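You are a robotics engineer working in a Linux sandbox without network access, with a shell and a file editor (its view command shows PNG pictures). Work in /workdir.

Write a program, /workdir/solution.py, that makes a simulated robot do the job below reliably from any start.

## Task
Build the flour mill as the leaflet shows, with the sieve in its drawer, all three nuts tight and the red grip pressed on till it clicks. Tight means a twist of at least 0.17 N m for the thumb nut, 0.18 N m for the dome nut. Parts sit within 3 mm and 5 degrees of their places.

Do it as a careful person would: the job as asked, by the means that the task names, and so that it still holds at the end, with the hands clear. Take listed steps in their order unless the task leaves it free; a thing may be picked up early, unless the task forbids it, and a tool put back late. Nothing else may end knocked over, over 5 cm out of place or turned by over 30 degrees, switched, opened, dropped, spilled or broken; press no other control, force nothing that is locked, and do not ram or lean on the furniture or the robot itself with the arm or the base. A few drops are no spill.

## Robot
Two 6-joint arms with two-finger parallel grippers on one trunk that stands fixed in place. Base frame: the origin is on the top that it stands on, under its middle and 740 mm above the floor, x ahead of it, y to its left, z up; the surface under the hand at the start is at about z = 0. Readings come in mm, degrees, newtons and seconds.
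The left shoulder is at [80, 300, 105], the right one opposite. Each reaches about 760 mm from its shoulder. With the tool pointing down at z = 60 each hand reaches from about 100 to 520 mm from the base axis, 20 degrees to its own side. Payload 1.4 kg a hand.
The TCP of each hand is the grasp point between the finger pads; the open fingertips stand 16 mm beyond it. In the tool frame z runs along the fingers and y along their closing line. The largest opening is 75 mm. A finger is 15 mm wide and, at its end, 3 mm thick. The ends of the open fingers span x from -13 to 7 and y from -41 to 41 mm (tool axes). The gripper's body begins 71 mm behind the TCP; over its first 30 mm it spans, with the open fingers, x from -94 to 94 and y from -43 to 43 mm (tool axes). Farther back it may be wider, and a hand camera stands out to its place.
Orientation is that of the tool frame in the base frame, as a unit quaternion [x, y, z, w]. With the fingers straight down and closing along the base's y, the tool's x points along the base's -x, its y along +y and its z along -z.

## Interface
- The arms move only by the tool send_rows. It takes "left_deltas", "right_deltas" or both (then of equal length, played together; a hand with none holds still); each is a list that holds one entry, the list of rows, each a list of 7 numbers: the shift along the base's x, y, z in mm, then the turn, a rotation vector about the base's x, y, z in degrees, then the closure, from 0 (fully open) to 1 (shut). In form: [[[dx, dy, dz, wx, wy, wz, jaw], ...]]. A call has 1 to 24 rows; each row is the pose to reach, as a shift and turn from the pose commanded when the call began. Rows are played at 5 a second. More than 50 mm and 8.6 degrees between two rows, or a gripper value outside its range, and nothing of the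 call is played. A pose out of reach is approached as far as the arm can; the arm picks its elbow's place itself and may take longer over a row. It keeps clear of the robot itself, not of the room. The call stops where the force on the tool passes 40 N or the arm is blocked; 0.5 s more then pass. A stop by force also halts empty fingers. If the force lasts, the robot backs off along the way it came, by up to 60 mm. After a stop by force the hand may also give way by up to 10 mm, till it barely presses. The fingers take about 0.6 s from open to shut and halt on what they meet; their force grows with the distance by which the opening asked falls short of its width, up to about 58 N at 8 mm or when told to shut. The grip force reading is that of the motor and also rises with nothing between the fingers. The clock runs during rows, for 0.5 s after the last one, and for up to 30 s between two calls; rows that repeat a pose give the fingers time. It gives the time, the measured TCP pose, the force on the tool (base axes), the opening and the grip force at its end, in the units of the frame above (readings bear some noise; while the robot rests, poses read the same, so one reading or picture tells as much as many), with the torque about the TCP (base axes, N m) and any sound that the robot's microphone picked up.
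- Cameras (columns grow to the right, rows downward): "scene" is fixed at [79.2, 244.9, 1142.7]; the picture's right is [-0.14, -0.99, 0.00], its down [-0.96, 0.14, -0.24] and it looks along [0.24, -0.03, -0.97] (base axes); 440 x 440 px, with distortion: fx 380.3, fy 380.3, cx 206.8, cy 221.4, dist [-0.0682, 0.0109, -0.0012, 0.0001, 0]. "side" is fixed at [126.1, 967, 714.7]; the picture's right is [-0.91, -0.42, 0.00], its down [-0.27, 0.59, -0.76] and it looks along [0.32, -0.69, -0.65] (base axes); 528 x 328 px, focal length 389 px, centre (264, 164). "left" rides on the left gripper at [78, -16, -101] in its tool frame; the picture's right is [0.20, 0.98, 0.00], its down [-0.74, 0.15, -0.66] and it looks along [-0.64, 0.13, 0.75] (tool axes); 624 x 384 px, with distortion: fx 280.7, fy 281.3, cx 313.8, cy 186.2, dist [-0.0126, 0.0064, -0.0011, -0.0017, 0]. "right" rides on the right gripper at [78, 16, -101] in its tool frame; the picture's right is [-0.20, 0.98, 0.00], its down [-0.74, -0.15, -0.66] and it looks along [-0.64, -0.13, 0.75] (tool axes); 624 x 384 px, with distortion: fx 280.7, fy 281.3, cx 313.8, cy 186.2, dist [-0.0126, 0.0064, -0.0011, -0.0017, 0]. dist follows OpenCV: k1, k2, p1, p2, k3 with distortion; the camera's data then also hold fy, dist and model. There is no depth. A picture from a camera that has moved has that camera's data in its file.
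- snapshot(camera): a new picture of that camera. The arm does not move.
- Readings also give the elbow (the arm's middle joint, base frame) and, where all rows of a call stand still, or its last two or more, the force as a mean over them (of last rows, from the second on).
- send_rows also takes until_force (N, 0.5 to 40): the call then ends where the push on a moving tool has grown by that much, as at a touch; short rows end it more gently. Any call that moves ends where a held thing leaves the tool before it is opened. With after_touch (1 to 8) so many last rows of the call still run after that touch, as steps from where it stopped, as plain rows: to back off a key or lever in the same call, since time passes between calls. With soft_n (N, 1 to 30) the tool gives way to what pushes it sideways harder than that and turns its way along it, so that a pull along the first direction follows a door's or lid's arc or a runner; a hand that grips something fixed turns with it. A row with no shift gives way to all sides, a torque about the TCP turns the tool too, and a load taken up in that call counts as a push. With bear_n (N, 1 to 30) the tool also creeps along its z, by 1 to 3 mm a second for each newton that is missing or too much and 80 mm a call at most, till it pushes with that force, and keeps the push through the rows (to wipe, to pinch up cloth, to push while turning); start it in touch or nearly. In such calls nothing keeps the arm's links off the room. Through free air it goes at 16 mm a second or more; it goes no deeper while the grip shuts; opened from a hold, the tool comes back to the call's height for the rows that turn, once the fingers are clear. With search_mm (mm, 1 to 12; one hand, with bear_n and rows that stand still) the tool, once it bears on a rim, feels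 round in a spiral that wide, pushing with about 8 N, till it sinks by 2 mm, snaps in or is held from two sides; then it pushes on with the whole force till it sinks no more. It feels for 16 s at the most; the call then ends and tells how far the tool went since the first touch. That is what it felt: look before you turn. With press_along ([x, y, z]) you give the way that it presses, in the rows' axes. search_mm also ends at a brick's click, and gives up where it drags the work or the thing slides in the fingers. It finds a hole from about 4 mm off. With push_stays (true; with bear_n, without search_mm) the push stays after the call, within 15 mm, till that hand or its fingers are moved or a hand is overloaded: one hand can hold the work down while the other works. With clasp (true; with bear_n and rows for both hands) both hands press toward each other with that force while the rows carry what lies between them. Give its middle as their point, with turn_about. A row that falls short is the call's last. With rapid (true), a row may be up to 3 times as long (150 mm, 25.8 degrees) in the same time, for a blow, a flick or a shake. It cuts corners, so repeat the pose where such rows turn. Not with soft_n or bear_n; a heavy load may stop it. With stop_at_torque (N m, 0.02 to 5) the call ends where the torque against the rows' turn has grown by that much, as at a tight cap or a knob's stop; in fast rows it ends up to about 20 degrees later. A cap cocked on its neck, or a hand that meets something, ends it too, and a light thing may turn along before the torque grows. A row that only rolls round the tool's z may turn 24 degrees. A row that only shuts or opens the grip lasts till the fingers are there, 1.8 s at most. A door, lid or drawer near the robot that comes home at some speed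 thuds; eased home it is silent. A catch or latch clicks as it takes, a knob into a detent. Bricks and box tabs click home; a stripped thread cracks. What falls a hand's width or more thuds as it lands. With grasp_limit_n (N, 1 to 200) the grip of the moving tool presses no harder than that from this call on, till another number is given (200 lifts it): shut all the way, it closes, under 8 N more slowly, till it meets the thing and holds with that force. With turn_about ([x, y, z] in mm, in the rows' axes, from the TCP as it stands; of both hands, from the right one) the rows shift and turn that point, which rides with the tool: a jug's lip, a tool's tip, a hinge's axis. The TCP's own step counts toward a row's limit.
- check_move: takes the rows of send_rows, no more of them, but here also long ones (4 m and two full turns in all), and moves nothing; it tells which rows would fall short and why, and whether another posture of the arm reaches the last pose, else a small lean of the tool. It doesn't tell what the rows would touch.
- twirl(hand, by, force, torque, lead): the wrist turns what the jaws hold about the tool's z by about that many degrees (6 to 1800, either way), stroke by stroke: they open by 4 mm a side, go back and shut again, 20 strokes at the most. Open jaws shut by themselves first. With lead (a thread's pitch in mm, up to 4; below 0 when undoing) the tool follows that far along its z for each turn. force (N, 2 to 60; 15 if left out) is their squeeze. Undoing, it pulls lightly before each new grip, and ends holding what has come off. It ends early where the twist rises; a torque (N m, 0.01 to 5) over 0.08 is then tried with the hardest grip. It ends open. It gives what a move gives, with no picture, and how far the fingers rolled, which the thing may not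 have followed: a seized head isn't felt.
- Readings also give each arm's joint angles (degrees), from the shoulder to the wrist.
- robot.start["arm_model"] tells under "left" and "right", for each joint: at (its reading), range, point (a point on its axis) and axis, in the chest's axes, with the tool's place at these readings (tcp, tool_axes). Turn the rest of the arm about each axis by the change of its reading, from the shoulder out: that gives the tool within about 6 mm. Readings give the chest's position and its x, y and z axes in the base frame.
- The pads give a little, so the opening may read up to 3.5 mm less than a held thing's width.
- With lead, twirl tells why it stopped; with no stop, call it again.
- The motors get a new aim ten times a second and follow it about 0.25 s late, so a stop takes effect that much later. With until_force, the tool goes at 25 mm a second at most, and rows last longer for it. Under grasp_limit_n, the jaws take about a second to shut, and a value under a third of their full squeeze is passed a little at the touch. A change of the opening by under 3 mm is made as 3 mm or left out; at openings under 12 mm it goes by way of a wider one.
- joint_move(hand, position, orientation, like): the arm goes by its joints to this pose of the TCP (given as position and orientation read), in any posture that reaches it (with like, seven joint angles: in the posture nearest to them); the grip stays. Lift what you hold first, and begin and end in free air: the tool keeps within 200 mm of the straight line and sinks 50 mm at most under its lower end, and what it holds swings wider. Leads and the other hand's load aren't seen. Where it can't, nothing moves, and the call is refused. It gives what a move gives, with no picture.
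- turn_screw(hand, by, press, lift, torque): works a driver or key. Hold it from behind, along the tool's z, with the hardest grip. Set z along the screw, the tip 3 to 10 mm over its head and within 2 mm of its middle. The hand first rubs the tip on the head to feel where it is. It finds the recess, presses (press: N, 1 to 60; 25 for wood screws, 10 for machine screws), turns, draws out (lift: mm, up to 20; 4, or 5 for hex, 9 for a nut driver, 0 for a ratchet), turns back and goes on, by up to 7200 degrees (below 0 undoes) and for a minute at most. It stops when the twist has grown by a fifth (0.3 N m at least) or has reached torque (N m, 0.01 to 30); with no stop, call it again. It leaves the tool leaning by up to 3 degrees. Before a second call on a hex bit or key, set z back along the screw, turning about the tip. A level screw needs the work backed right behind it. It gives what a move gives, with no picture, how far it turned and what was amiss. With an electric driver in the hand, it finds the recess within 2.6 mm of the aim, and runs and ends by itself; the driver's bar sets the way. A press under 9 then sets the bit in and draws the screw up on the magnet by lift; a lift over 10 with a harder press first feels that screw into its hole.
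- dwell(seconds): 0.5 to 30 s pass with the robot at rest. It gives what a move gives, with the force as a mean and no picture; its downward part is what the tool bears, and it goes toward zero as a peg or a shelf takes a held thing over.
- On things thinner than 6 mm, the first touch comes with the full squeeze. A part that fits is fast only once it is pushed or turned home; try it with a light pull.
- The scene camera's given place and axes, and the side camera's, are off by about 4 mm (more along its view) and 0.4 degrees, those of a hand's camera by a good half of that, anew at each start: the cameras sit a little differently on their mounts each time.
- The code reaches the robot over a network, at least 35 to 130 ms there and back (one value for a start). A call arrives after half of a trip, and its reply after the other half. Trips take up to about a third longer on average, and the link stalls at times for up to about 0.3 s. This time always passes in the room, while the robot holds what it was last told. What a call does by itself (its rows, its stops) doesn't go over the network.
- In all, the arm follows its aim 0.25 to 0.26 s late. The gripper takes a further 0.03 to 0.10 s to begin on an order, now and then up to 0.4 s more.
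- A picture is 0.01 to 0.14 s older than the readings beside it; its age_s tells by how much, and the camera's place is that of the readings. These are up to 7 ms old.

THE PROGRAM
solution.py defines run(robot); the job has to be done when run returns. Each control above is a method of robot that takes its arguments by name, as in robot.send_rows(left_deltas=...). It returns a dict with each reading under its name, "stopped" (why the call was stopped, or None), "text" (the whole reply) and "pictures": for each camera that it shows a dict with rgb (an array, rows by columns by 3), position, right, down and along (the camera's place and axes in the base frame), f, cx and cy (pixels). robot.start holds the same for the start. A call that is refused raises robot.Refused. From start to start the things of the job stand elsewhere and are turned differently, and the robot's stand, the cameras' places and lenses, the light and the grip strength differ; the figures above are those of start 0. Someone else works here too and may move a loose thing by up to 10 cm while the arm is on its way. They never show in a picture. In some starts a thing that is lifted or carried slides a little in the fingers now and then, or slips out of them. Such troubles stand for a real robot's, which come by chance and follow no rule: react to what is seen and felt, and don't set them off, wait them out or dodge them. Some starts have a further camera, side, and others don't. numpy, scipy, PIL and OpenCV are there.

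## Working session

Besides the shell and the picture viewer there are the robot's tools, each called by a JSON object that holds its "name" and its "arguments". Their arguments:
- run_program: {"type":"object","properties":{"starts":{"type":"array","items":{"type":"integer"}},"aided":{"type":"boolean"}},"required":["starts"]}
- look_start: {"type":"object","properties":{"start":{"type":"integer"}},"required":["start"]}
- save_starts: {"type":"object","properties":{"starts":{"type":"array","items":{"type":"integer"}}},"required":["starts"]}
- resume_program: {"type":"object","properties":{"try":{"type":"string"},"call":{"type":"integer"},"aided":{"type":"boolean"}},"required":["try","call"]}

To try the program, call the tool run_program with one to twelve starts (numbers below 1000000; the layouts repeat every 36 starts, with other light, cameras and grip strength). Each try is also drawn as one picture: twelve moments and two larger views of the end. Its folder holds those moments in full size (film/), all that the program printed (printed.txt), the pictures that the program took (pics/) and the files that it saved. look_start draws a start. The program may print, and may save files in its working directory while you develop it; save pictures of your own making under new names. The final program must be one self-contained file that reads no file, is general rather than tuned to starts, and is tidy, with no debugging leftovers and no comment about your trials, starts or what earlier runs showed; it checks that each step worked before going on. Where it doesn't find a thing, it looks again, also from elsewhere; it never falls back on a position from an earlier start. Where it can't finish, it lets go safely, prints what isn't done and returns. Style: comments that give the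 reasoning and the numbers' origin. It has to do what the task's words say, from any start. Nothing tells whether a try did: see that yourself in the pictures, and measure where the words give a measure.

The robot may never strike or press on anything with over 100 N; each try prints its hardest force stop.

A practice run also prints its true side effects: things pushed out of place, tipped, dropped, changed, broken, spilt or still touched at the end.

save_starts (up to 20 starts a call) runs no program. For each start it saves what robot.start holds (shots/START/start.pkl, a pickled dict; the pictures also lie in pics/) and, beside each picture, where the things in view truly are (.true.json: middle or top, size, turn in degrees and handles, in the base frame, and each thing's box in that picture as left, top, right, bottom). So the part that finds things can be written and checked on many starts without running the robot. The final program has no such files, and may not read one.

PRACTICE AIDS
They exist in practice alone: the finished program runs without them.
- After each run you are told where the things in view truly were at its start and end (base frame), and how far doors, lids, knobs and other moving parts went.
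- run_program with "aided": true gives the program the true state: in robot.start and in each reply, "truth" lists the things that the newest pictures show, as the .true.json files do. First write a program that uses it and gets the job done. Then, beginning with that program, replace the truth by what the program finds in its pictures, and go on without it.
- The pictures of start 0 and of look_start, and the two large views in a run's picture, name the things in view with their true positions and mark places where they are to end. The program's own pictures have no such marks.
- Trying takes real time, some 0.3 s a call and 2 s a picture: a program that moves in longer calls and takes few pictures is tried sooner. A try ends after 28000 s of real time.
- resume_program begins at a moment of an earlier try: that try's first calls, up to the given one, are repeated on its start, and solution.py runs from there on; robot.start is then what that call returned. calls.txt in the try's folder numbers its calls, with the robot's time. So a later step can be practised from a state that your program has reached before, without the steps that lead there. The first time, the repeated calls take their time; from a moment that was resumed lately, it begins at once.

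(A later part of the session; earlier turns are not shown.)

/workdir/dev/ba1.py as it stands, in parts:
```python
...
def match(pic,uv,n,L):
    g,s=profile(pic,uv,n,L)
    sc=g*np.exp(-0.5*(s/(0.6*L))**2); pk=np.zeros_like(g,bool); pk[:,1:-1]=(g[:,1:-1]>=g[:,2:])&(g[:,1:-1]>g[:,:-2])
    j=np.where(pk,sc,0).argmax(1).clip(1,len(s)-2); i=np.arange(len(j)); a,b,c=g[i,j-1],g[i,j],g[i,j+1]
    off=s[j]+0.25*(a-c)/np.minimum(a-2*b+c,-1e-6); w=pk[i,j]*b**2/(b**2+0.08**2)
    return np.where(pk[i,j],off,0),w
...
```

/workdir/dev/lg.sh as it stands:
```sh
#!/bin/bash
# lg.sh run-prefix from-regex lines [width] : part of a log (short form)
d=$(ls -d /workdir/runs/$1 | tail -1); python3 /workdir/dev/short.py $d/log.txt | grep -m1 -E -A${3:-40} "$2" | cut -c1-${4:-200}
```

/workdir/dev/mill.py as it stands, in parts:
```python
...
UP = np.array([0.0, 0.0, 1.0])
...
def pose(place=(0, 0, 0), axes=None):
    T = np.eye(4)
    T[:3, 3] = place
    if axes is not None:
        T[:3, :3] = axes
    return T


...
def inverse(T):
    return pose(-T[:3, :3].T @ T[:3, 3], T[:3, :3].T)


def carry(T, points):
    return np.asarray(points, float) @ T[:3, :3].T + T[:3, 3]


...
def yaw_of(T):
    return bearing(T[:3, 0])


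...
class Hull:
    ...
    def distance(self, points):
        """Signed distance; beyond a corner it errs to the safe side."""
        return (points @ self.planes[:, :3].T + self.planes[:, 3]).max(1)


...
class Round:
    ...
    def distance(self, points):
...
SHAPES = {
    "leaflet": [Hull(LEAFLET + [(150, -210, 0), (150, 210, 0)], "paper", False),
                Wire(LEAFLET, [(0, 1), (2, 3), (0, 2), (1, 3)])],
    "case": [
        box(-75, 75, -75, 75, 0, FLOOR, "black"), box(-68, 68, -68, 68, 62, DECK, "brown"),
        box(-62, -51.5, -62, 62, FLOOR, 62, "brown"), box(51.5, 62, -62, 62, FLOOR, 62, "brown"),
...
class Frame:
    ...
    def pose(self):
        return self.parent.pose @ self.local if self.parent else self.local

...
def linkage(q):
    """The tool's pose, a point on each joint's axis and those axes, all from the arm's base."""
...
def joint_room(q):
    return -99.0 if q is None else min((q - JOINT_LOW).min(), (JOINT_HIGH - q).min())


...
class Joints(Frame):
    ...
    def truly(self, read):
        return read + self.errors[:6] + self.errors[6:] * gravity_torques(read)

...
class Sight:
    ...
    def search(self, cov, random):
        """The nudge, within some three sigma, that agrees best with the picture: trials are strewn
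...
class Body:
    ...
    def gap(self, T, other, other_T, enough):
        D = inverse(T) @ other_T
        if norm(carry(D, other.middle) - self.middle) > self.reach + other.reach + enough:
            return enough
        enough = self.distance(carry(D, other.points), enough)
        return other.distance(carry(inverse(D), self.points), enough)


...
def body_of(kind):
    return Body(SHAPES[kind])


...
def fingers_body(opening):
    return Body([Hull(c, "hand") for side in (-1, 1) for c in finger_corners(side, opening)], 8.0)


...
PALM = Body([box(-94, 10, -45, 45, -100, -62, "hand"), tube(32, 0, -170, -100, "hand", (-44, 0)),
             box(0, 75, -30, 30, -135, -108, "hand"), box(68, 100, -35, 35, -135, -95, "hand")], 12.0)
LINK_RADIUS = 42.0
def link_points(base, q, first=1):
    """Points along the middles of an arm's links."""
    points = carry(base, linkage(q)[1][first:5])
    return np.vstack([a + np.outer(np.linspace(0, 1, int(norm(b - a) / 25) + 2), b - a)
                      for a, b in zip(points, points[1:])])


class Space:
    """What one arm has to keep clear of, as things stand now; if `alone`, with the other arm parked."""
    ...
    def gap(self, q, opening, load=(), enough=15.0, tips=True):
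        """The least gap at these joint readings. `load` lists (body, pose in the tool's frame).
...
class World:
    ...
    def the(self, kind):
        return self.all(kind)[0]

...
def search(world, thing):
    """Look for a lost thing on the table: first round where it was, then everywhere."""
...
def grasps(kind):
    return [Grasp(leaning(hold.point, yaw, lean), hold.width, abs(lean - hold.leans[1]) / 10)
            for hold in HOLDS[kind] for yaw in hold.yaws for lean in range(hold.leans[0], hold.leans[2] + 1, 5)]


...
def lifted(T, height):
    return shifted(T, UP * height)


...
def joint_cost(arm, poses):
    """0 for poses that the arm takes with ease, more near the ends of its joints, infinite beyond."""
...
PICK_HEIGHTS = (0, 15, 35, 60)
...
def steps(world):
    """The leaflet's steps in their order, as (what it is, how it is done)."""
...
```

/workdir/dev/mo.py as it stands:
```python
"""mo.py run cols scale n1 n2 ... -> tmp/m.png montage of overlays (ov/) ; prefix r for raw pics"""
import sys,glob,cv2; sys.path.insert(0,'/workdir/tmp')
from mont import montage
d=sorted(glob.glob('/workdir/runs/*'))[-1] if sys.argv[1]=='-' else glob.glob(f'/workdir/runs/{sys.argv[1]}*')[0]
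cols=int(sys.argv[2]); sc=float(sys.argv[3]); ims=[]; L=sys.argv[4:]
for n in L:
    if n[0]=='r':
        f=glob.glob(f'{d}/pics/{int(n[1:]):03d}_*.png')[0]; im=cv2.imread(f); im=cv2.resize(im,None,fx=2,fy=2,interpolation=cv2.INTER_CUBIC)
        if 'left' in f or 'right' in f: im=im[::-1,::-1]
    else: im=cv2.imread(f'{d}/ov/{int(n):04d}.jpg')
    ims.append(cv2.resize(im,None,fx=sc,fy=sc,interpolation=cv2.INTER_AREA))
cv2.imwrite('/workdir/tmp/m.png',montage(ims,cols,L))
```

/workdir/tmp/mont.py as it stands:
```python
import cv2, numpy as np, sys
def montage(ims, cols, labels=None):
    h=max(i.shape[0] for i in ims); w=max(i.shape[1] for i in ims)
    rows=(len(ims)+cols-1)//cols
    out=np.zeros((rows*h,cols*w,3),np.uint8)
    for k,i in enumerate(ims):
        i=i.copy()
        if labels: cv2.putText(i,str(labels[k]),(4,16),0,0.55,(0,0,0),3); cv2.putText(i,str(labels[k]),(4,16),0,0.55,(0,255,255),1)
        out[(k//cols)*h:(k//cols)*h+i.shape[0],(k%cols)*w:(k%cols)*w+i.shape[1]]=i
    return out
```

```bash
cd /workdir; python3 dev/short.py runs/044_start4/log.txt | grep -B12 -A2 -E 'hopper has slipped|case is not where' | cut -c1-150
```

```text
318 l14 d 43,-241,-135 r63/63 got 43,-241,-133 z111 w19.9 F-5,7,-2  
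319 L hopper n226 e.78 f.70 s1 d1.1 | pillar n118 e.79 f.58 s1 d0.8
320 l5 d -0.8,-0.6,-38 got -1.3,1.1,-45 z66 w19.9 F2,-3,1 until_force:14 
321 L rack n242 e.76 f.60 s5 d1.2 | hopper n462 e.64 f.68 s2 d0.3
322 l3 d -0.5,0,-19 got 0,-0.7,-17 z50 w19.9 F3,-2,0 until_force:14 
323 L rack n284 e.79 f.61 s2 d0.8 | hopper n521 e.67 f.61 s3 d0.3
324 l2 d -0.6,-0.1,-1.5 got -0.2,0.4,-1.9 z48 w19.9 F2,-1,0  
325 l1 d 0,0,0 got -0.5,-0.3,-0.1 z48 w3.5c F4,-4,1  
326 L hopper n505 e.66 f.61 s21 d2.2
327 l4 d 0.8,0.6,28 got -2.4,3.2,27 z75 w3.5c F-1,2,-2  
328 L hopper n506 e.71 f.66 s2 d1.3
329 l21 d -32,274,185 r13/16 got 2.1,-6.3,111 z186 w0.0c F-1,1,-2  STOP6 stopped in row 6 (left hand): the held thing left the tool; the commanded pos
 * TROUBLE the hopper has slipped out of the fingers
 in fit_part bring lower travel go follow send | truth: hopper at [488.0, -74.0, 23.0] y-47.0 t0
330 l2 d 0,0,0 got 0,-0.1,0.1 z186 w0.0c F-1,1,-1  
--
413 l3 d -0.2,-0.2,-19 got -0.5,0.3,-18 z85 w32.4 F0,0,0 until_force:14 
414 L rack n220 e.73 f.58 s3 d0.5 | pillar n138 e.84 f.19 s1 d0.3
415 l2 d -4.5,-0.1,-12 r2/2 got -3.9,-0.5,-12 z73 w32.4 F0,0,0  
416 l2 d -0.5,0.3,1 got -1.7,0.7,-1.5 z71 w32.4 F-1,0,-1  
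417 l2 d 1.3,-0.5,2.5 got 1.2,-0.9,2.3 z74 w32.4 F-2,2,0  
418 l1 d 0,0,0 got 0.2,-0.1,0.1 z74 w16.8c F1,0,0  
419 L pillar n116 e.86 f.07 s1 d0.7
420 l5 d 3.9,-0.4,36 got 2.3,0,30 z104 w16.8c F0,0,-1  
421 L pillar n161 e.80 f.16 s2 d1.1
422 l15 d 38,194,151 r14/14 got 38,191,155 z258 w16.8c F5,-2,5  
423 L case BAD n24 e.41 s2 d1.7 | pillar n162 e.66 f.56 s3 d1.4
424 L case BAD n25 e.42 s0 d1.8 | pillar n160 e.69 f.52 s1 d1.2
 * TROUBLE the case is not where it was
 in fit_part bring lower | truth: case at [416.0, 168.0, 85.0] y-149.0 t0
426 l24 d -198,-63,55 r44/43 got -197,-60,57 z315 w16.8c F3,1,5  
--
429 l18 d 70,188,0 r81/81 got 69,187,-1.7 z234 w16.4c F-1,0,-1  
CRASH Traceback (most recent call last):
 File "/workdir/dev/mill.py", line 2811, in insist
 return step(world)
 File "/workdir/dev/mill.py", line 2260, in fit_part
 arm, spin = bring(world, thing, seat, turns)
 ~~~~~^^^^^^^^^^^^^^^^^^^^^^^^^^^
 File "/workdir/dev/mill.py", line 2252, in bring
 lower(arm, thing, seat, spin, release)
 ~~~~~^^^^^^^^^^^^^^^^^^^^^^^^^^^^^^^^^
 File "/workdir/dev/mill.py", line 2176, in lower
 raise Lost(base)
mill.Lost: the case is not where it was

During handling of the above exception, another exception occurred:
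```

```bash
cd /workdir; cat dev/fv.py; python3 dev/short.py runs/044_start0/log.txt | grep -B28 -A3 -E 'pillar does not' | cut -c1-150
```

```text
"""fv.py run n:kind ... -> refit offline, crop views with per-point scores in tmp/m.png"""
from h import *
sys.path.insert(0,'/workdir/tmp')
from mont import montage
def rundir(r): return sorted(glob.glob('/workdir/runs/*'))[-1] if r=='-' else sorted(glob.glob(f'/workdir/runs/{r}*'))[0]
def records(d):
    L=[]
    with open(d+'/fits.pkl','rb') as f:
        while True:
            try: L.append(pickle.load(f))
            except EOFError: return L
def picture(d,r):
    f=glob.glob(f"{d}/raw/{r['n']:04d}_*.png")[0]; F,c,dist=r['lens']
    p=Picture(dict(rgb=cv2.imread(f)[:,:,::-1],right=(1,0,0),down=(0,1,0),along=(0,0,1),position=(0,0,0),f=F[0],fy=F[1],cx=c[0],cy=c[1],dist=dist)); p.table=r['table']; p.flip='scene' not in f and 'side' not in f; return p
def others(r): return [(SHAPES[k],T) for k,T in r['others']]+[([s for s in hand_solids(round(w,1)) if s.reach],T) for w,T in r['hands']]
def refit(d,r,p=None,extra=0):
    p=p or picture(d,r); return p,fit(p,r['eye'],SHAPES[r['kind']],r['T'],others(r),r['cov']+extra,np.random.default_rng(0))
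def view(p,r,F,size=500):
    s=Sight(p,r['eye'],SHAPES[r['kind']],nudged(r['T'],F.nudge),others(r)); u=s.pixels(s.points)
    off,clear=p.nearest_edges(u,s.normals,2.0); sc=clear*np.exp(-.5*(off/.8)**2)
    c=(u.min(0)+u.max(0))/2; z=min(8,size/(np.ptp(u,axis=0).max()+16)); sg=-1 if p.flip else 1
    M=np.array([[sg*z,0,size/2-sg*z*c[0]],[0,sg*z,size/2-sg*z*c[1]]]); im=cv2.warpAffine(p.rgb[:,:,::-1].copy(),M,(size,size),flags=cv2.INTER_CUBIC)
    for q,k in zip(u@M[:,:2].T+M[:,2],sc): cv2.circle(im,tuple(np.round(q).astype(int)),1,(0,255,0) if k>.5 else (0,255,255) if k>.25 else (255,0,255),-1)
    return im
if __name__=='__main__':
    d=rundir(sys.argv[1]); L=records(d); ims=[];names=[]
    for a in sys.argv[2:]:
        n,k=a.split(':'); r=next(r for r in L if r['n']==int(n) and r['kind'].startswith(k)); p,F=refit(d,r)
        print(a,'e%.2f'%F.edge,F.fill,F.count,F.nudge,'sig',np.sqrt(np.diag(r['cov'])),F.good); ims.append(view(p,r,F)); names.append(a+' %.2f'%F.edge)
    cv2.imwrite('/workdir/tmp/m.png',montage(ims,min(3,len(ims)),names))
 * way pillar 4.0 left 30 [(4.0)]
342 l1 d 0,0,0 got 1.1,-0.4,-0.2 z271 w33.3 F-1,1,-2  
343 l8 d 62,-116,-121 r33/33 got 60,-112,-119 z152 w33.3 F-1,1,-1  
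344 L pillar n89 e.87 f.48 s3 d1.5 | spacer n58 e.74 f.36 s0 d0.5
345 l5 d -1.2,-0.5,-38 got 0.7,-3.4,-40 z112 w33.3 F0,0,-1 until_force:14 
346 L rack n177 e.66 f.43 s3 d0.6 | pillar n127 e.83 f.46 s0 d0.1
347 l3 d 0.3,0.6,-19 got -0.3,-0.3,-19 z93 w33.3 F-4,3,-2 until_force:14 
348 L rack n219 e.61 f.47 s5 d0.6 | pillar n135 e.83 f.52 s2 d0.4
349 l2 d -1.1,-0.8,-9.4 r2/2 got -1,0.3,-12 z81 w33.3 F0,1,-1  
350 l2 d 0,-0.4,2.1 got -0.3,-0.3,0.7 z82 w33.3 F2,0,-2  
351 l2 d 0.3,-0.1,1.4 got 0,-0.1,1.3 z83 w33.3 F-1,1,0  
352 l1 d 0,0,0 got 0.1,0.1,0 z83 w16.6c F0,0,0  
353 L pillar n105 e.80 f.32 s4 d0.8
354 l5 d 1,1.6,33 r2/1 got 0.9,1.6,30 z113 w16.6c F2,-2,1  
355 L pillar n155 e.81 f.43 s1 d1.0
356 l15 d 26,187,151 r4/4 got 25,187,155 z268 w16.5c F0,0,-1  
357 L case n29 e.61 s1 d1.3 | pillar WIDE n137 e.78 f.52 s1 d3.2
358 l2 d 0,-1,-9.5 r3/3 got -0.3,-1,-8.2 z260 w16.5c F-1,0,-1  
359 l3 d 0.4,0.1,-6.3 got 1,0.1,-5 z255 w16.5c F-2,0,-2 until_force:7 STOP3 stopped in row 3 (left hand): the force on the tool changed by as much as 
360 L case n27 e.56 s4 d1.4 | pillar n138 e.72 f.49 s0 d0.4
361 l2 d 0,-0.8,-3.5 got 1.1,-0.4,-4.2 z250 w16.5c F0,0,0  
362 l2 d -1.3,-0.4,0.6 got -0.8,-0.9,-0.2 z250 w16.5c F1,1,1  
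 * aligned [0.5 -0.2 1.7 -0 0.8 -0.1]
363 l11 d 0,0,-14 got 0,0.6,-13 z237 w16.5c F5,0,3  
 * sank to [0.5 0.3 -11.3 -0 0.7 -0]
364 l15 d -1.9,0.5,-68 r1/2 got -0.3,-0.8,-61 z176 w16.5c F0,0,1 until_force:7 
365 l5 d 3.3,-0.8,16 got 0.4,0.2,9.5 z186 w16.4c F-2,0,-1  
366 l11 d -1,1.1,78 got -1,-0.1,79 z265 w16.4c F-5,-1,-5  
 * TROUBLE the pillar does not go on
 in fit_part bring lower | truth:
367 l9 d 1.5,-4.5,0 r30/30 got 2.4,-3.3,-1.7 z263 w16.4c F2,0,1  
368 L case n37 e.55 s1 d1.0 | pillar n137 e.88 f.54 s1 d1.1
```

```bash
cd /workdir; python3 dev/short.py runs/044_start0/log.txt | sed -n '/=== 17/,$p' | cut -c1-150 | head -90
```

```text
=== 17 the dome nut
 * way dome nut 0.2 left 35 [(0.1)]
692 l1 d 0,0,0 got 0.7,-0.1,0.8 z234 w41.5 F-2,0,-2  
693 l18 d -201,-354,-146 r40/40 got -199,-356,-145 z89 w41.5 F0,1,1  
694 L dome nut n104 e.39 s2 d1.6
695 l5 d 0.2,-1,-37 got 0,0.7,-36 z53 w41.5 F0,-1,0 until_force:14 
696 L dome nut n114 e.51 s3 d1.2
697 l3 d 0.3,0.2,-18 got -0.5,0.5,-20 z33 w41.5 F0,1,1 until_force:14 
698 L grip n104 e.52 f.65 s2 d0.7 | dome nut n117 e.58 s1 d0.6
699 l2 d 1.5,-1.4,-5 got 1.8,-1.9,-5.1 z28 w41.5 F-1,-1,0  
700 l1 d 0,0,0 got 0.2,-0.1,0 z28 w24.9c F0,-1,1  
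701 L dome nut n95 e.50 s2 d0.9
702 l5 d -1.1,0.9,32 got -2.6,3.2,22 z50 w24.9c F1,0,-1  
703 L dome nut n98 e.50 s2 d1.6
704 l2 d -2.5,3.1,5.7 got -2.2,3.5,6.6 z57 w24.9c F-1,0,-1  
705 L dome nut n99 e.54 s1 d1.1
706 l24 d 213,293,196 r60/60 got 214,290,198 z254 w24.9c F1,-2,1  
707 l6 d -8.2,54,-19 r6/6 got -7.3,54,-17 z238 w24.9c F1,0,0  
708 L case n24 e.53 f.55 s1 d0.9 | bridge n148 e.67 f.73 s1 d0.5 | crank BAD n276 e.32 f.62 s2 d0.9 | shaft n30 e.69 s3 d0.4 | dome nut n102 e.42 s0 d
709 l2 d 3.2,-2.7,-3.7 got 1,-1.1,-2.1 z236 w24.9c F0,0,0  
710 l3 d 2,-1.4,-6.7 got 1.8,-1.6,-8.6 z227 w24.9c F-1,0,1 until_force:7 
711 L case n28 e.48 f.58 s0 d0.6 | bridge n164 e.63 f.70 s11 d1.4 | crank BAD n244 e.32 f.54 s3 d1.3 | dome nut n102 e.45 s1 d1.2
 * aligned [-0.5 -0.3 2.8 0.1 0.2 -0.2]
712 l9 d 0,0,-10 got -0.5,-0.2,-5.9 z221 w25.0c F1,1,4  
 * sank to [-0.8 0.4 -2.9 0.9 -0.4 -0.3]
713 l3 d 0,0,-4 got -0.1,0.2,-0.2 z221 w25.0c F-1,1,5  
714 L case n44 e.58 f.54 s4 d1.4 | bridge n175 e.66 f.71 s5 d1.4 | crank n220 e.56 f.66 s27 d0.9 | dome nut n102 e.44 s1 d0.8
 * end [-0.9 1 1.4 1.5 -0.7 -0.5]
715 l2 d 0,0,4.5 got 0.5,0.3,0.2 z221 w25.0c F-2,0,-1  
716 l1 d 0,0,0 got 0.6,-0.5,0.3 z221 w33.0 F0,0,0  
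717 l2 d -2.8,2.6,11 got -0.8,1.1,9.1 z230 w33.0 F-1,0,-1  
718 L case BAD n21 e.42 f.34 s0 d0.2 | bridge n154 e.68 f.74 s3 d0.7 | crank BAD n203 e.29 f.48 s3 d0.6 | dome nut n121 e.55 s6 d3.0
719 l3 d -0.6,1.1,24 got -0.6,0.2,24 z254 w33.0 F0,0,-2  
 * seated True [1.2 -1.2 2.3 -0.3 0.2 0]
--- done the dome nut t=1184 cpu 4 | case at [402.0, 243.0, 85.0] y-145.0 t0; dome nut rel(-2,3,196) y-162 t1
== checkpoint 18 call 719 real 1076s
=== 18 tightening the dome nut
720 l21 d -285,339,-18 r49/48 got -286,341,-16 z238 w33.0 F0,0,0  
 * steady 3.2432304173778066 75 -122
721 r1 d 0,0,0 got -0.1,-0.1,0 z237 w24.2 F0,0,0  
722 r24 d 442,510,6.4 r71/71 got 441,506,8.1 z245 w24.2 F6,2,3  
723 r9 d -125,262,-4.8 r31/32 got -126,264,-4.7 z241 w24.2 F0,-1,1  
724 L crank WIDE n137 e.59 f.54 s3 d3.1 | dome nut n107 e.54 s6 d1.3
725 r4 d 0.6,2.6,-24 r2/2 got 1.3,3.8,-24 z216 w24.2 F0,1,1 until_force:14 
726 L crank n330 e.63 f.57 s11 d1.3 | spacer n47 e.60 f.69 s12 d2.4
727 r3 d 0.6,0.5,-13 r2/2 got 1.8,1.4,-19 z198 w24.2 F4,3,1 until_force:14 
728 L bridge n167 e.77 f.75 s8 d2.3 | crank WIDE n312 e.47 f.57 s7 d1.1
729 r3 d 0.1,-2.6,-4.9 r5/5 got -0.4,-2.3,-4.8 z193 w24.2 F2,2,0  
730 r1 d 0,0,0 got 0.2,-0.2,0.3 z193 w6.7c F3,2,0  
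731 r3 d 0,0,-6 got 1.2,0.4,-0.7 z192 w6.7c F2,1,1  
 * stroke 40 60 -60
732 l1 d 0,0,0 got -0.1,0.3,0.1 z238 w37.0 F0,0,1  
733 l23 d 287,-348,6.1 r91/92 got 288,-351,8.1 z246 w37.0 F-1,1,-2  
734 L bridge n61 e.69 f.60 s0 d0.5 | crank BAD n242 e.24 f.50 s2 d0.7 | dome nut n114 e.48 s1 d0.5
735 l5 d -0.6,0.1,-26 got -0.6,0.8,-28 z218 w37.0 F1,0,1  
736 L bridge n133 e.69 f.63 s1 d0.4 | crank BAD n304 e.28 f.41 s1 d0.2 | dome nut n118 e.49 s1 d0.7
 * left 9.28
737 l16 d 0.2,0,0.6 got -0.9,1.9,2.1 z220 w36.9 F-2,1,-1 rapid:True 
 * left 8.86
738 l16 d 0,0,-0.4 got 0.5,-0.6,-1.8 z218 w36.7 F2,-1,2 rapid:True 
 * left 8.44
739 l16 d 0,0,-0.4 got -1.2,-0.1,0.1 z218 w37.0 F-2,1,-2 rapid:True 
740 L bridge n136 e.74 f.56 s15 d1.4 | crank BAD n292 e.28 f.44 s2 d0.7 | dome nut n118 e.55 s3 d0.8
741 l2 d 2.7,-2.2,-1.3 got 3.5,-1.2,-1.6 z217 w37.0 F-1,1,-1  
 * left 7.67
742 l16 d -2.7,1.3,-0.1 got -3.6,1.2,1 z218 w36.7 F-1,1,-1 rapid:True 
 * left 7.25
743 l16 d 0,0,-0.4 got 1.2,-1.4,-0.5 z217 w36.6 F-1,1,-2 rapid:True 
 * left 6.83
744 l16 d 0,0,-0.4 got 1,0.6,-1.9 z215 w36.9 F-2,1,-2 rapid:True 
745 L bridge n142 e.73 f.68 s1 d0.2 | crank BAD n289 e.22 f.41 s1 d0.3 | dome nut n118 e.53 s4 d0.7
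 * left 6.32
746 l16 d 0.6,-0.1,-0.4 got 0,0.4,-0.2 z215 w36.7 F2,-1,2 rapid:True 
 * left 5.9
747 l16 d 0,0,-0.4 got -0.4,-0.3,0 z215 w37.4 F-2,1,-1 rapid:True 
 * left 5.48
748 l16 d 0,0,-0.4 got -1.6,-0.3,-1.3 z214 w36.9 F-3,2,-3 rapid:True 
749 L bridge n149 e.72 f.67 s4 d0.8 | crank BAD n272 e.22 f.43 s2 d0.7 | dome nut n116 e.50 s1 d0.5
750 l2 d 2.8,-1,0.2 got 3.3,-2.1,1.6 z215 w36.9 F-1,0,-1  
 * left 5.19
751 l16 d -2.8,1.5,-0.3 got -1.4,1.9,0.5 z216 w36.9 F-1,2,-2 rapid:True 
 * left 4.77
752 l16 d 0,0,-0.4 got -0.4,2.3,-1.8 z214 w37.2 F0,0,-1 rapid:True 
 * left 4.35
753 l16 d 0,0,-0.4 got 0,-2.1,1.8 z216 w36.7 F-2,2,-3 rapid:True 
754 L bridge n143 e.75 f.66 s3 d0.7 | crank BAD n269 e.24 f.45 s3 d0.9 | dome nut n118 e.46 s1 d0.6
755 l2 d 2.1,-0.9,-2.1 got 1.6,-0.6,-1.9 z214 w36.7 F-1,0,0  
 * left 4.3
756 l16 d -2,0.5,1.8 got -0.5,-0.3,-0.3 z214 w36.9 F-2,2,-3 rapid:True 
 * left 3.88
```

```bash
cd /workdir; python3 dev/short.py runs/044_start0/log.txt | sed -n '/^756 /,$p' | cut -c1-150 | head -34; export PYTHONPATH=$PYTHONPATH:/workdir/tmp:/workdir/dev:/workdir/src OMP_NUM_THREADS=1; python dev/mo.py 044_start0 2 0.7 711 728 740 754
```

```text
756 l16 d -2,0.5,1.8 got -0.5,-0.3,-0.3 z214 w36.9 F-2,2,-3 rapid:True 
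 * left 3.88
757 r7 d -2.2,2.9,15 r12/10 got -3.4,3.3,14 z206 w6.7c F-1,-1,-1  
758 r3 d -3.7,1.6,0 got -0.7,0.3,-0.3 z206 w6.7c F-3,-2,-1  
759 l16 d 0,0,-0.4 got -0.9,1,-1.5 z212 w37.4 F-1,2,-1 rapid:True 
 * left 3.46
760 l16 d 0,0,-0.4 got -0.5,1,0.6 z213 w36.6 F0,1,-2 rapid:True 
761 L bridge n158 e.72 f.71 s5 d0.9 | crank n260 e.52 f.55 s24 d2.9 | dome nut WIDE n124 e.48 s4 d0.9
762 l2 d -0.1,-2.7,0.6 r4/3 got 0.3,-2.7,-1.1 z212 w36.6 F0,-1,1  
 * left 3.79
763 l16 d -1.9,3.8,-0 got -2,3,1.2 z213 w36.9 F0,2,-1 rapid:True 
 * left 3.37
764 l16 d 0,0,-0.4 got -0.3,0,1.2 z214 w37.4 F0,0,-1 rapid:True 
 * left 2.96
765 l16 d 0,0,-0.4 got 1,1.2,-2.1 z212 w37.4 F3,-3,3 rapid:True 
766 L bridge n180 e.70 f.63 s2 d0.4 | crank n248 e.58 f.56 s8 d0.9 | dome nut n120 e.51 s8 d0.7
767 l2 d 0.2,-2.2,0.7 got -0.5,-2.1,-0.4 z212 w37.4 F0,1,0  
 * left 2.97
768 l16 d -1,2.3,-0.6 got -1.6,1.6,1 z212 w36.9 F-1,2,0 rapid:True 
 * left 2.56
769 l16 d 0,0,-0.4 got 0.1,-0.5,-1.4 z211 w37.5 F-1,2,-2 rapid:True 
 * left 2.14
770 l16 d 0,0,-0.4 got -0.1,0.9,2.4 z214 w36.5 F-3,2,-2 rapid:True 
771 L bridge n174 e.70 f.72 s3 d0.7 | crank n239 e.59 f.59 s6 d0.4 | dome nut n120 e.47 s2 d0.8
772 l2 d 1.7,-2.5,-2.4 got 1.7,-2.3,-3.6 z210 w36.5 F0,1,-1  
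 * left 1.58
773 l16 d -1.8,2.4,1.6 got -1.8,1.9,1.6 z212 w36.5 F0,0,-3 rapid:True 
774 L bridge n188 e.72 f.72 s1 d0.1 | crank n235 e.57 f.55 s7 d0.6 | dome nut WIDE n118 e.60 s9 d2.2
775 l2 d 0.9,-2.4,-0.3 r3/3 got 0.7,-3.9,-1.6 z210 w36.5 F-1,1,-1  
 * left 2.82
776 l16 d -2.2,2.3,0.5 r1/118 got -16,32,-4.7 z205 w0.0 F0,1,1 rapid:True STOP8 stopped in row 8 (left hand): the held thing left the tool; the comman
 * left 2.4
777 send_rows REFUSED row 2 steps farther than a row can; nothing moved
 * TROUBLE send_rows was refused: row 2 steps farther than a row can; nothing moved
```

View /workdir/tmp/m.png

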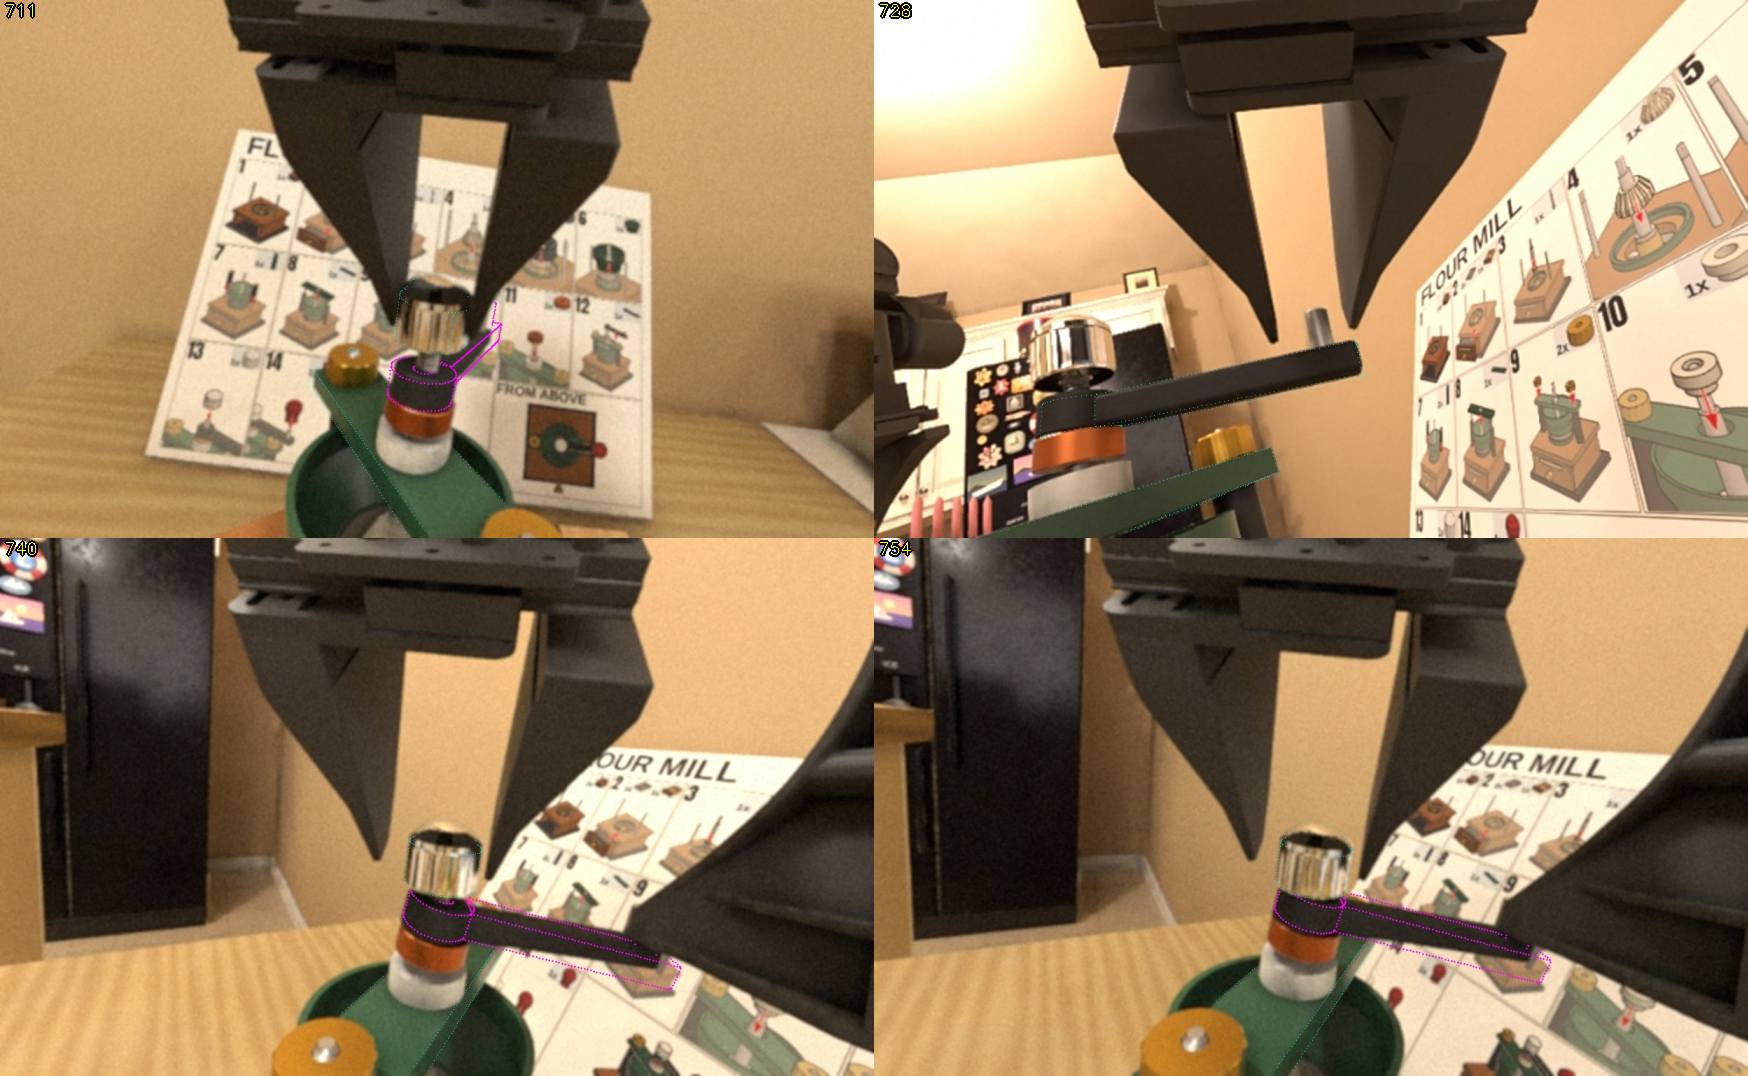

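```bash
cd /workdir
python3 - <<'EOF'
import re,glob,collections,numpy as np
D=collections.defaultdict(list)
for f in glob.glob('runs/04[34]_*/log.txt'):
    held=None
    for l in open(f):
        m=re.search(r'\* (?:way|spot) (\D+?) (?:\d|left|right|inf)',l)
        if m: held=m.group(1)
        if '=== ' in l: held=None
        m=re.match(r'\d+ t=\S+ r\S+ \w (\d+) d \[([^\]]*)\] j(\S+) .*got \[([^\]]*)\] .* w (\S+) .* F \[([^\]]*)\]',l)
        if m and int(m.group(1))>12:
            k=held if m.group(3)=='1.00' else 'empty'
            d=np.array(m.group(2).split(),float)
            if abs(d[:3]).max()>60: D[k].append(float(m.group(6).split()[2]))
for k,v in D.items(): print(k,len(v),np.round(np.mean(v),1),np.round(np.std(v),1))
EOF
grep -h -A1 -E " j1.00 got" runs/044_*/log.txt >/dev/null; for s in 0 4 42 7; do python3 dev/short.py runs/044_start$s/log.txt | awk '/\* way/{k=$3} /^[0-9]+ [lr][45] d [-0-9.]+,[-0-9.]+,(2[89]|3[0-9]) .*c F/{print k": "$0}' | cut -c1-90; done
```

```text
empty 115 -0.0 1.6
sieve 10 0.1 0.5
drawer 9 -1.7 1.1
shaft 5 0.2 1.0
cone 4 0.2 1.2
ring 12 -2.7 2.2
hopper 5 -1.2 0.7
pillar 10 0.9 2.2
bridge 1 -4.2 0.0
thumb nut 2 0.1 0.7
bush 1 3.1 0.0
spacer 1 1.4 0.0
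crank 2 -0.6 0.5
dome nut 1 1.0 0.0
sieve: 34 l5 d 0.2,-0.1,30 got -1.5,-0.6,26 z54 w2.0c F0,0,-1  
drawer: 100 l5 d -0.1,0.6,30 got 2,1,25 z72 w12.0c F2,-1,-3  
drawer: 124 l5 d 1.6,0.4,32 r0/2 got -3.1,-2.1,24 z75 w12.0c F0,1,-2  
shaft: 164 l4 d -0.4,-0.4,28 got -2.2,0.6,26 z117 w11.0c F-1,1,-2  
cone: 194 l4 d -1,-2.2,29 got -0.4,-1.5,28 z46 w33.7c F0,1,-2  
ring: 223 l5 d 0.8,0.1,31 r0/3 got -4.7,6.5,18 z57 w58.5c F1,0,-4  
hopper: 290 l4 d 0.2,-0.6,29 r0/2 got -2.9,2.1,20 z77 w4.0c F0,-1,-2  
pillar: 325 l5 d 1.4,0.2,35 r2/2 got 0.1,0.5,30 z115 w16.5c F0,0,-2  
pillar: 354 l5 d 1,1.6,33 r2/1 got 0.9,1.6,30 z113 w16.6c F2,-2,1  
bridge: 392 l5 d -1.2,-2.1,33 got -1.9,-2.5,23 z49 w29.0c F1,1,-1  
thumb: 427 l5 d 1.1,-0.4,33 got -1.1,0.7,24 z48 w23.6c F0,0,-1  
thumb: 504 l4 d 0.5,0.2,28 got -1.6,2.3,24 z48 w23.6c F0,0,-1  
bush: 579 l5 d -1,0.1,31 got -0.7,1.8,28 z59 w26.7c F0,0,-1  
spacer: 615 l5 d -1.2,-0.1,31 got -1.6,0.9,24 z49 w24.6c F0,0,-2  
crank: 648 l5 d -0.2,2.1,33 got -4.5,-0.7,21 z58 w7.2c F2,1,-1  
crank: 672 l5 d -1.3,3.1,33 got -6.4,-1.3,23 z47 w22.6c F1,1,-2  
dome: 702 l5 d -1.1,0.9,32 got -2.6,3.2,22 z50 w24.9c F1,0,-1  
sieve: 38 l4 d -1.4,0.1,28 got -1.8,-0.4,25 z49 w2.0c F-1,-1,-1  
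drawer: 151 l5 d -0.4,-0.6,32 got 0.6,-0.5,26 z73 w12.1c F0,0,-3  
shaft: 214 l4 d -0.6,0.2,30 got -2.1,1.4,28 z111 w10.9c F1,-1,-1  
cone: 242 l5 d 0.3,-0.9,32 got -1.9,3.1,25 z36 w34.7c F1,0,-1  
ring: 277 l5 d 0.9,-0.7,33 r1/4 got -7.8,11,7.8 z35 w59.3c F0,0,-4  
hopper: 327 l4 d 0.8,0.6,28 got -2.4,3.2,27 z75 w3.5c F-1,2,-2  
pillar: 390 l5 d 3.3,-0.4,33 got 2.6,-0.5,30 z103 w16.8c F0,1,-1  
pillar: 420 l5 d 3.9,-0.4,36 got 2.3,0,30 z104 w16.8c F0,0,-1  
sieve: 34 l5 d 0.1,0.2,30 got -2,0.7,26 z53 w2.1c F0,0,0  
drawer: 94 l5 d 0.5,0,30 got 2.8,-1.9,25 z74 w12.0c F-1,0,-3  
drawer: 118 l5 d 0.4,-0.6,31 got -1.3,3.7,26 z81 w12.0c F0,0,-3  
cone: 190 r5 d 0.9,-0.2,31 got -3.2,-0.7,24 z34 w34.2c F1,0,-2  
sieve: 47 l5 d 0.1,1.1,33 got -2.6,0.4,25 z50 w2.2c F0,0,-2  
drawer: 137 l5 d 0.2,0.6,32 got -5.3,1,25 z75 w12.0c F2,0,-3  
shaft: 224 l4 d 0.1,1.3,28 got -1.9,2.2,26 z119 w11.2c F-3,2,-1  
```

```bash
cd /workdir; export PYTHONPATH=$PYTHONPATH:/workdir/tmp:/workdir/dev:/workdir/src OMP_NUM_THREADS=1; grep -m1 'site' runs/044_start37/log.txt; cat dev/draw.py; cat > dev/ck.py <<'EOF'
"""load a checkpoint's world"""
import sys,pickle; sys.path.insert(0,'/workdir/dev')
import mill; from mill import *
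np.set_printoptions(precision=1,suppress=True,linewidth=170)
World.note=lambda s,*a:print('   ',*a)
def load(run,n):
    _,(w,i)=pickle.load(open(f'/workdir/runs/{run}/ck_{n:02d}.pkl','rb'))
    for t in w.things: t.solids=SHAPES[t.kind]
    return w
def why(space,q,opening,load=()):
    """which body is nearest"""
    out=[]; bodies=space.bodies; names=[]
    w=space.arm.world
    for b,T in bodies:
        names.append(next((t.kind for t in w.things if t.known and body_of(t.kind) is b),b.solids[0].colour))
    q=space.arm.joints.truly(q); T=space.base@linkage(q)[0]; links=link_points(space.base,q)
    for nm,body,at in [('palm',PALM,T),('fingers',fingers_body(round(opening)),T)]:
        out+=[(round(body.gap(at,b,B,30)-4*(body is PALM),1),nm,n) for (b,B),n in zip(bodies,names)]
        out.append((round(carry(at,body.points)[:,2].min(),1),nm,'table'))
    own=np.vstack([space.base[:3,3]-np.outer((0,35,70),UP),links[:9]]); hand=carry(T,PALM.points[::5])
    out+=[(round(cdist(hand,own).min()-LINK_RADIUS-10,1),'palm','own'),(round(cdist(hand,space.links).min()-LINK_RADIUS-10,1),'palm','otherarm'),(round(cdist(links,space.links).min()-2*LINK_RADIUS-10,1),'links','otherarm')]
    out+=[(round(b.distance(carry(inverse(B),links),30+LINK_RADIUS)-LINK_RADIUS,1),'links',n) for (b,B),n in zip(bodies,names)]
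    return [(float(a),b,c) for a,b,c in sorted(out)[:3]]
EOF
cat > tmp/t1.py <<'EOF'
from ck import *
w=load('044_start37',2); arm=w.builder; case=w.the('case'); sp=Space(arm,[case],alone=True)
print(case.place,yaw_of(case.pose))
for g in grasps('case'):
    c,qs=joint_cost(arm,[lifted(case.pose@g.pose,h) for h in PICK_HEIGHTS])
    print(round(yaw_of(g.pose)),c,[round(joint_room(q)) for q in qs],why(sp,qs[0],75) if qs[0] is not None else '')
EOF
python tmp/t1.py
```

```text
  * site 7.8 [422.3  25.6] -97 to [406.3 121.6] -72 []
from mill import *
COL={'case':(40,80,160),'drawer':(90,160,220),'sieve':(160,160,160),'rack':(100,200,200),'bridge':(0,130,0),'hopper':(0,160,0),'crank':(0,0,0),'leaflet':(200,200,200),'grip':(0,0,255),'ring':(90,90,90)}
def draw(things,clutter=(),marks=(),s=0.3,title=''):
    im=np.full((int(720*s),int(1300*s),3),255,np.uint8)
    def px(P): P=np.atleast_2d(P); return np.c_[(780-P[:,1])*s,(690-P[:,0])*s].round().astype(np.int32)
    for y in(-300,300):
        cv2.fillPoly(im,[px([(24,y-103),(98,y-103),(98,y+103),(24,y+103)])],(120,120,120))
    for r in (270,400): cv2.circle(im,tuple(px((60,300))[0]),int(r*s),(255,200,200),1)
    for k,T in things:
        cv2.fillPoly(im,[cv2.convexHull(px(carry(T,body_of(k).points)))],COL.get(k,(200,100,0)))
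        if k in('case','drawer'): cv2.line(im,*map(tuple,px(carry(T,[(0,0,0),(0,-95,0)]))),(0,0,255),2)
    for r,T in clutter: cv2.circle(im,tuple(px(T[:2,3])[0]),int(r*s),(255,0,255),1)
    for k,T in marks:
        cv2.polylines(im,[cv2.convexHull(px(carry(T,body_of(k).points)))],True,(255,0,0),1)
        if k in('case',): cv2.line(im,*map(tuple,px(carry(T,[(0,0,0),(0,-95,0)]))),(255,0,0),1)
    cv2.putText(im,title,(3,im.shape[0]-5),0,0.45,(0,0,0)); im[:,0]=im[0]=0
    return im
def sheet(ims,cols,name='/workdir/tmp/m.png'):
    ims=ims+[ims[0]*0]*(-len(ims)%cols); cv2.imwrite(name,np.vstack([np.hstack(ims[i:i+cols]) for i in range(0,len(ims),cols)]))
[422.3  25.6   0. ] -96.5538607099832
156 inf [-8, -16, -99, -99] [(26.0, 'palm', 'bridge'), (26.0, 'palm', 'bush'), (26.0, 'palm', 'clutter')]
168 inf [0, -5, -16, -99] [(26.0, 'palm', 'bridge'), (26.0, 'palm', 'bush'), (26.0, 'palm', 'clutter')]
180 inf [7, 2, -5, -99] [(26.0, 'palm', 'bridge'), (26.0, 'palm', 'bush'), (26.0, 'palm', 'clutter')]
-168 inf [12, 8, 2, -9] [(26.0, 'palm', 'bridge'), (26.0, 'palm', 'bush'), (26.0, 'palm', 'clutter')]
-156 inf [17, 13, 7, -2] [(26.0, 'palm', 'bridge'), (26.0, 'palm', 'bush'), (26.0, 'palm', 'clutter')]
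-24 inf [-17, -99, -99, -99] [(24.2, 'palm', 'shaft'), (26.0, 'palm', 'bridge'), (26.0, 'palm', 'bush')]
-12 inf [-99, -99, -99, -99] 
0 inf [-99, -99, -99, -99] 
12 inf [-99, -99, -99, -99] 
24 inf [-99, -99, -99, -99] 
```

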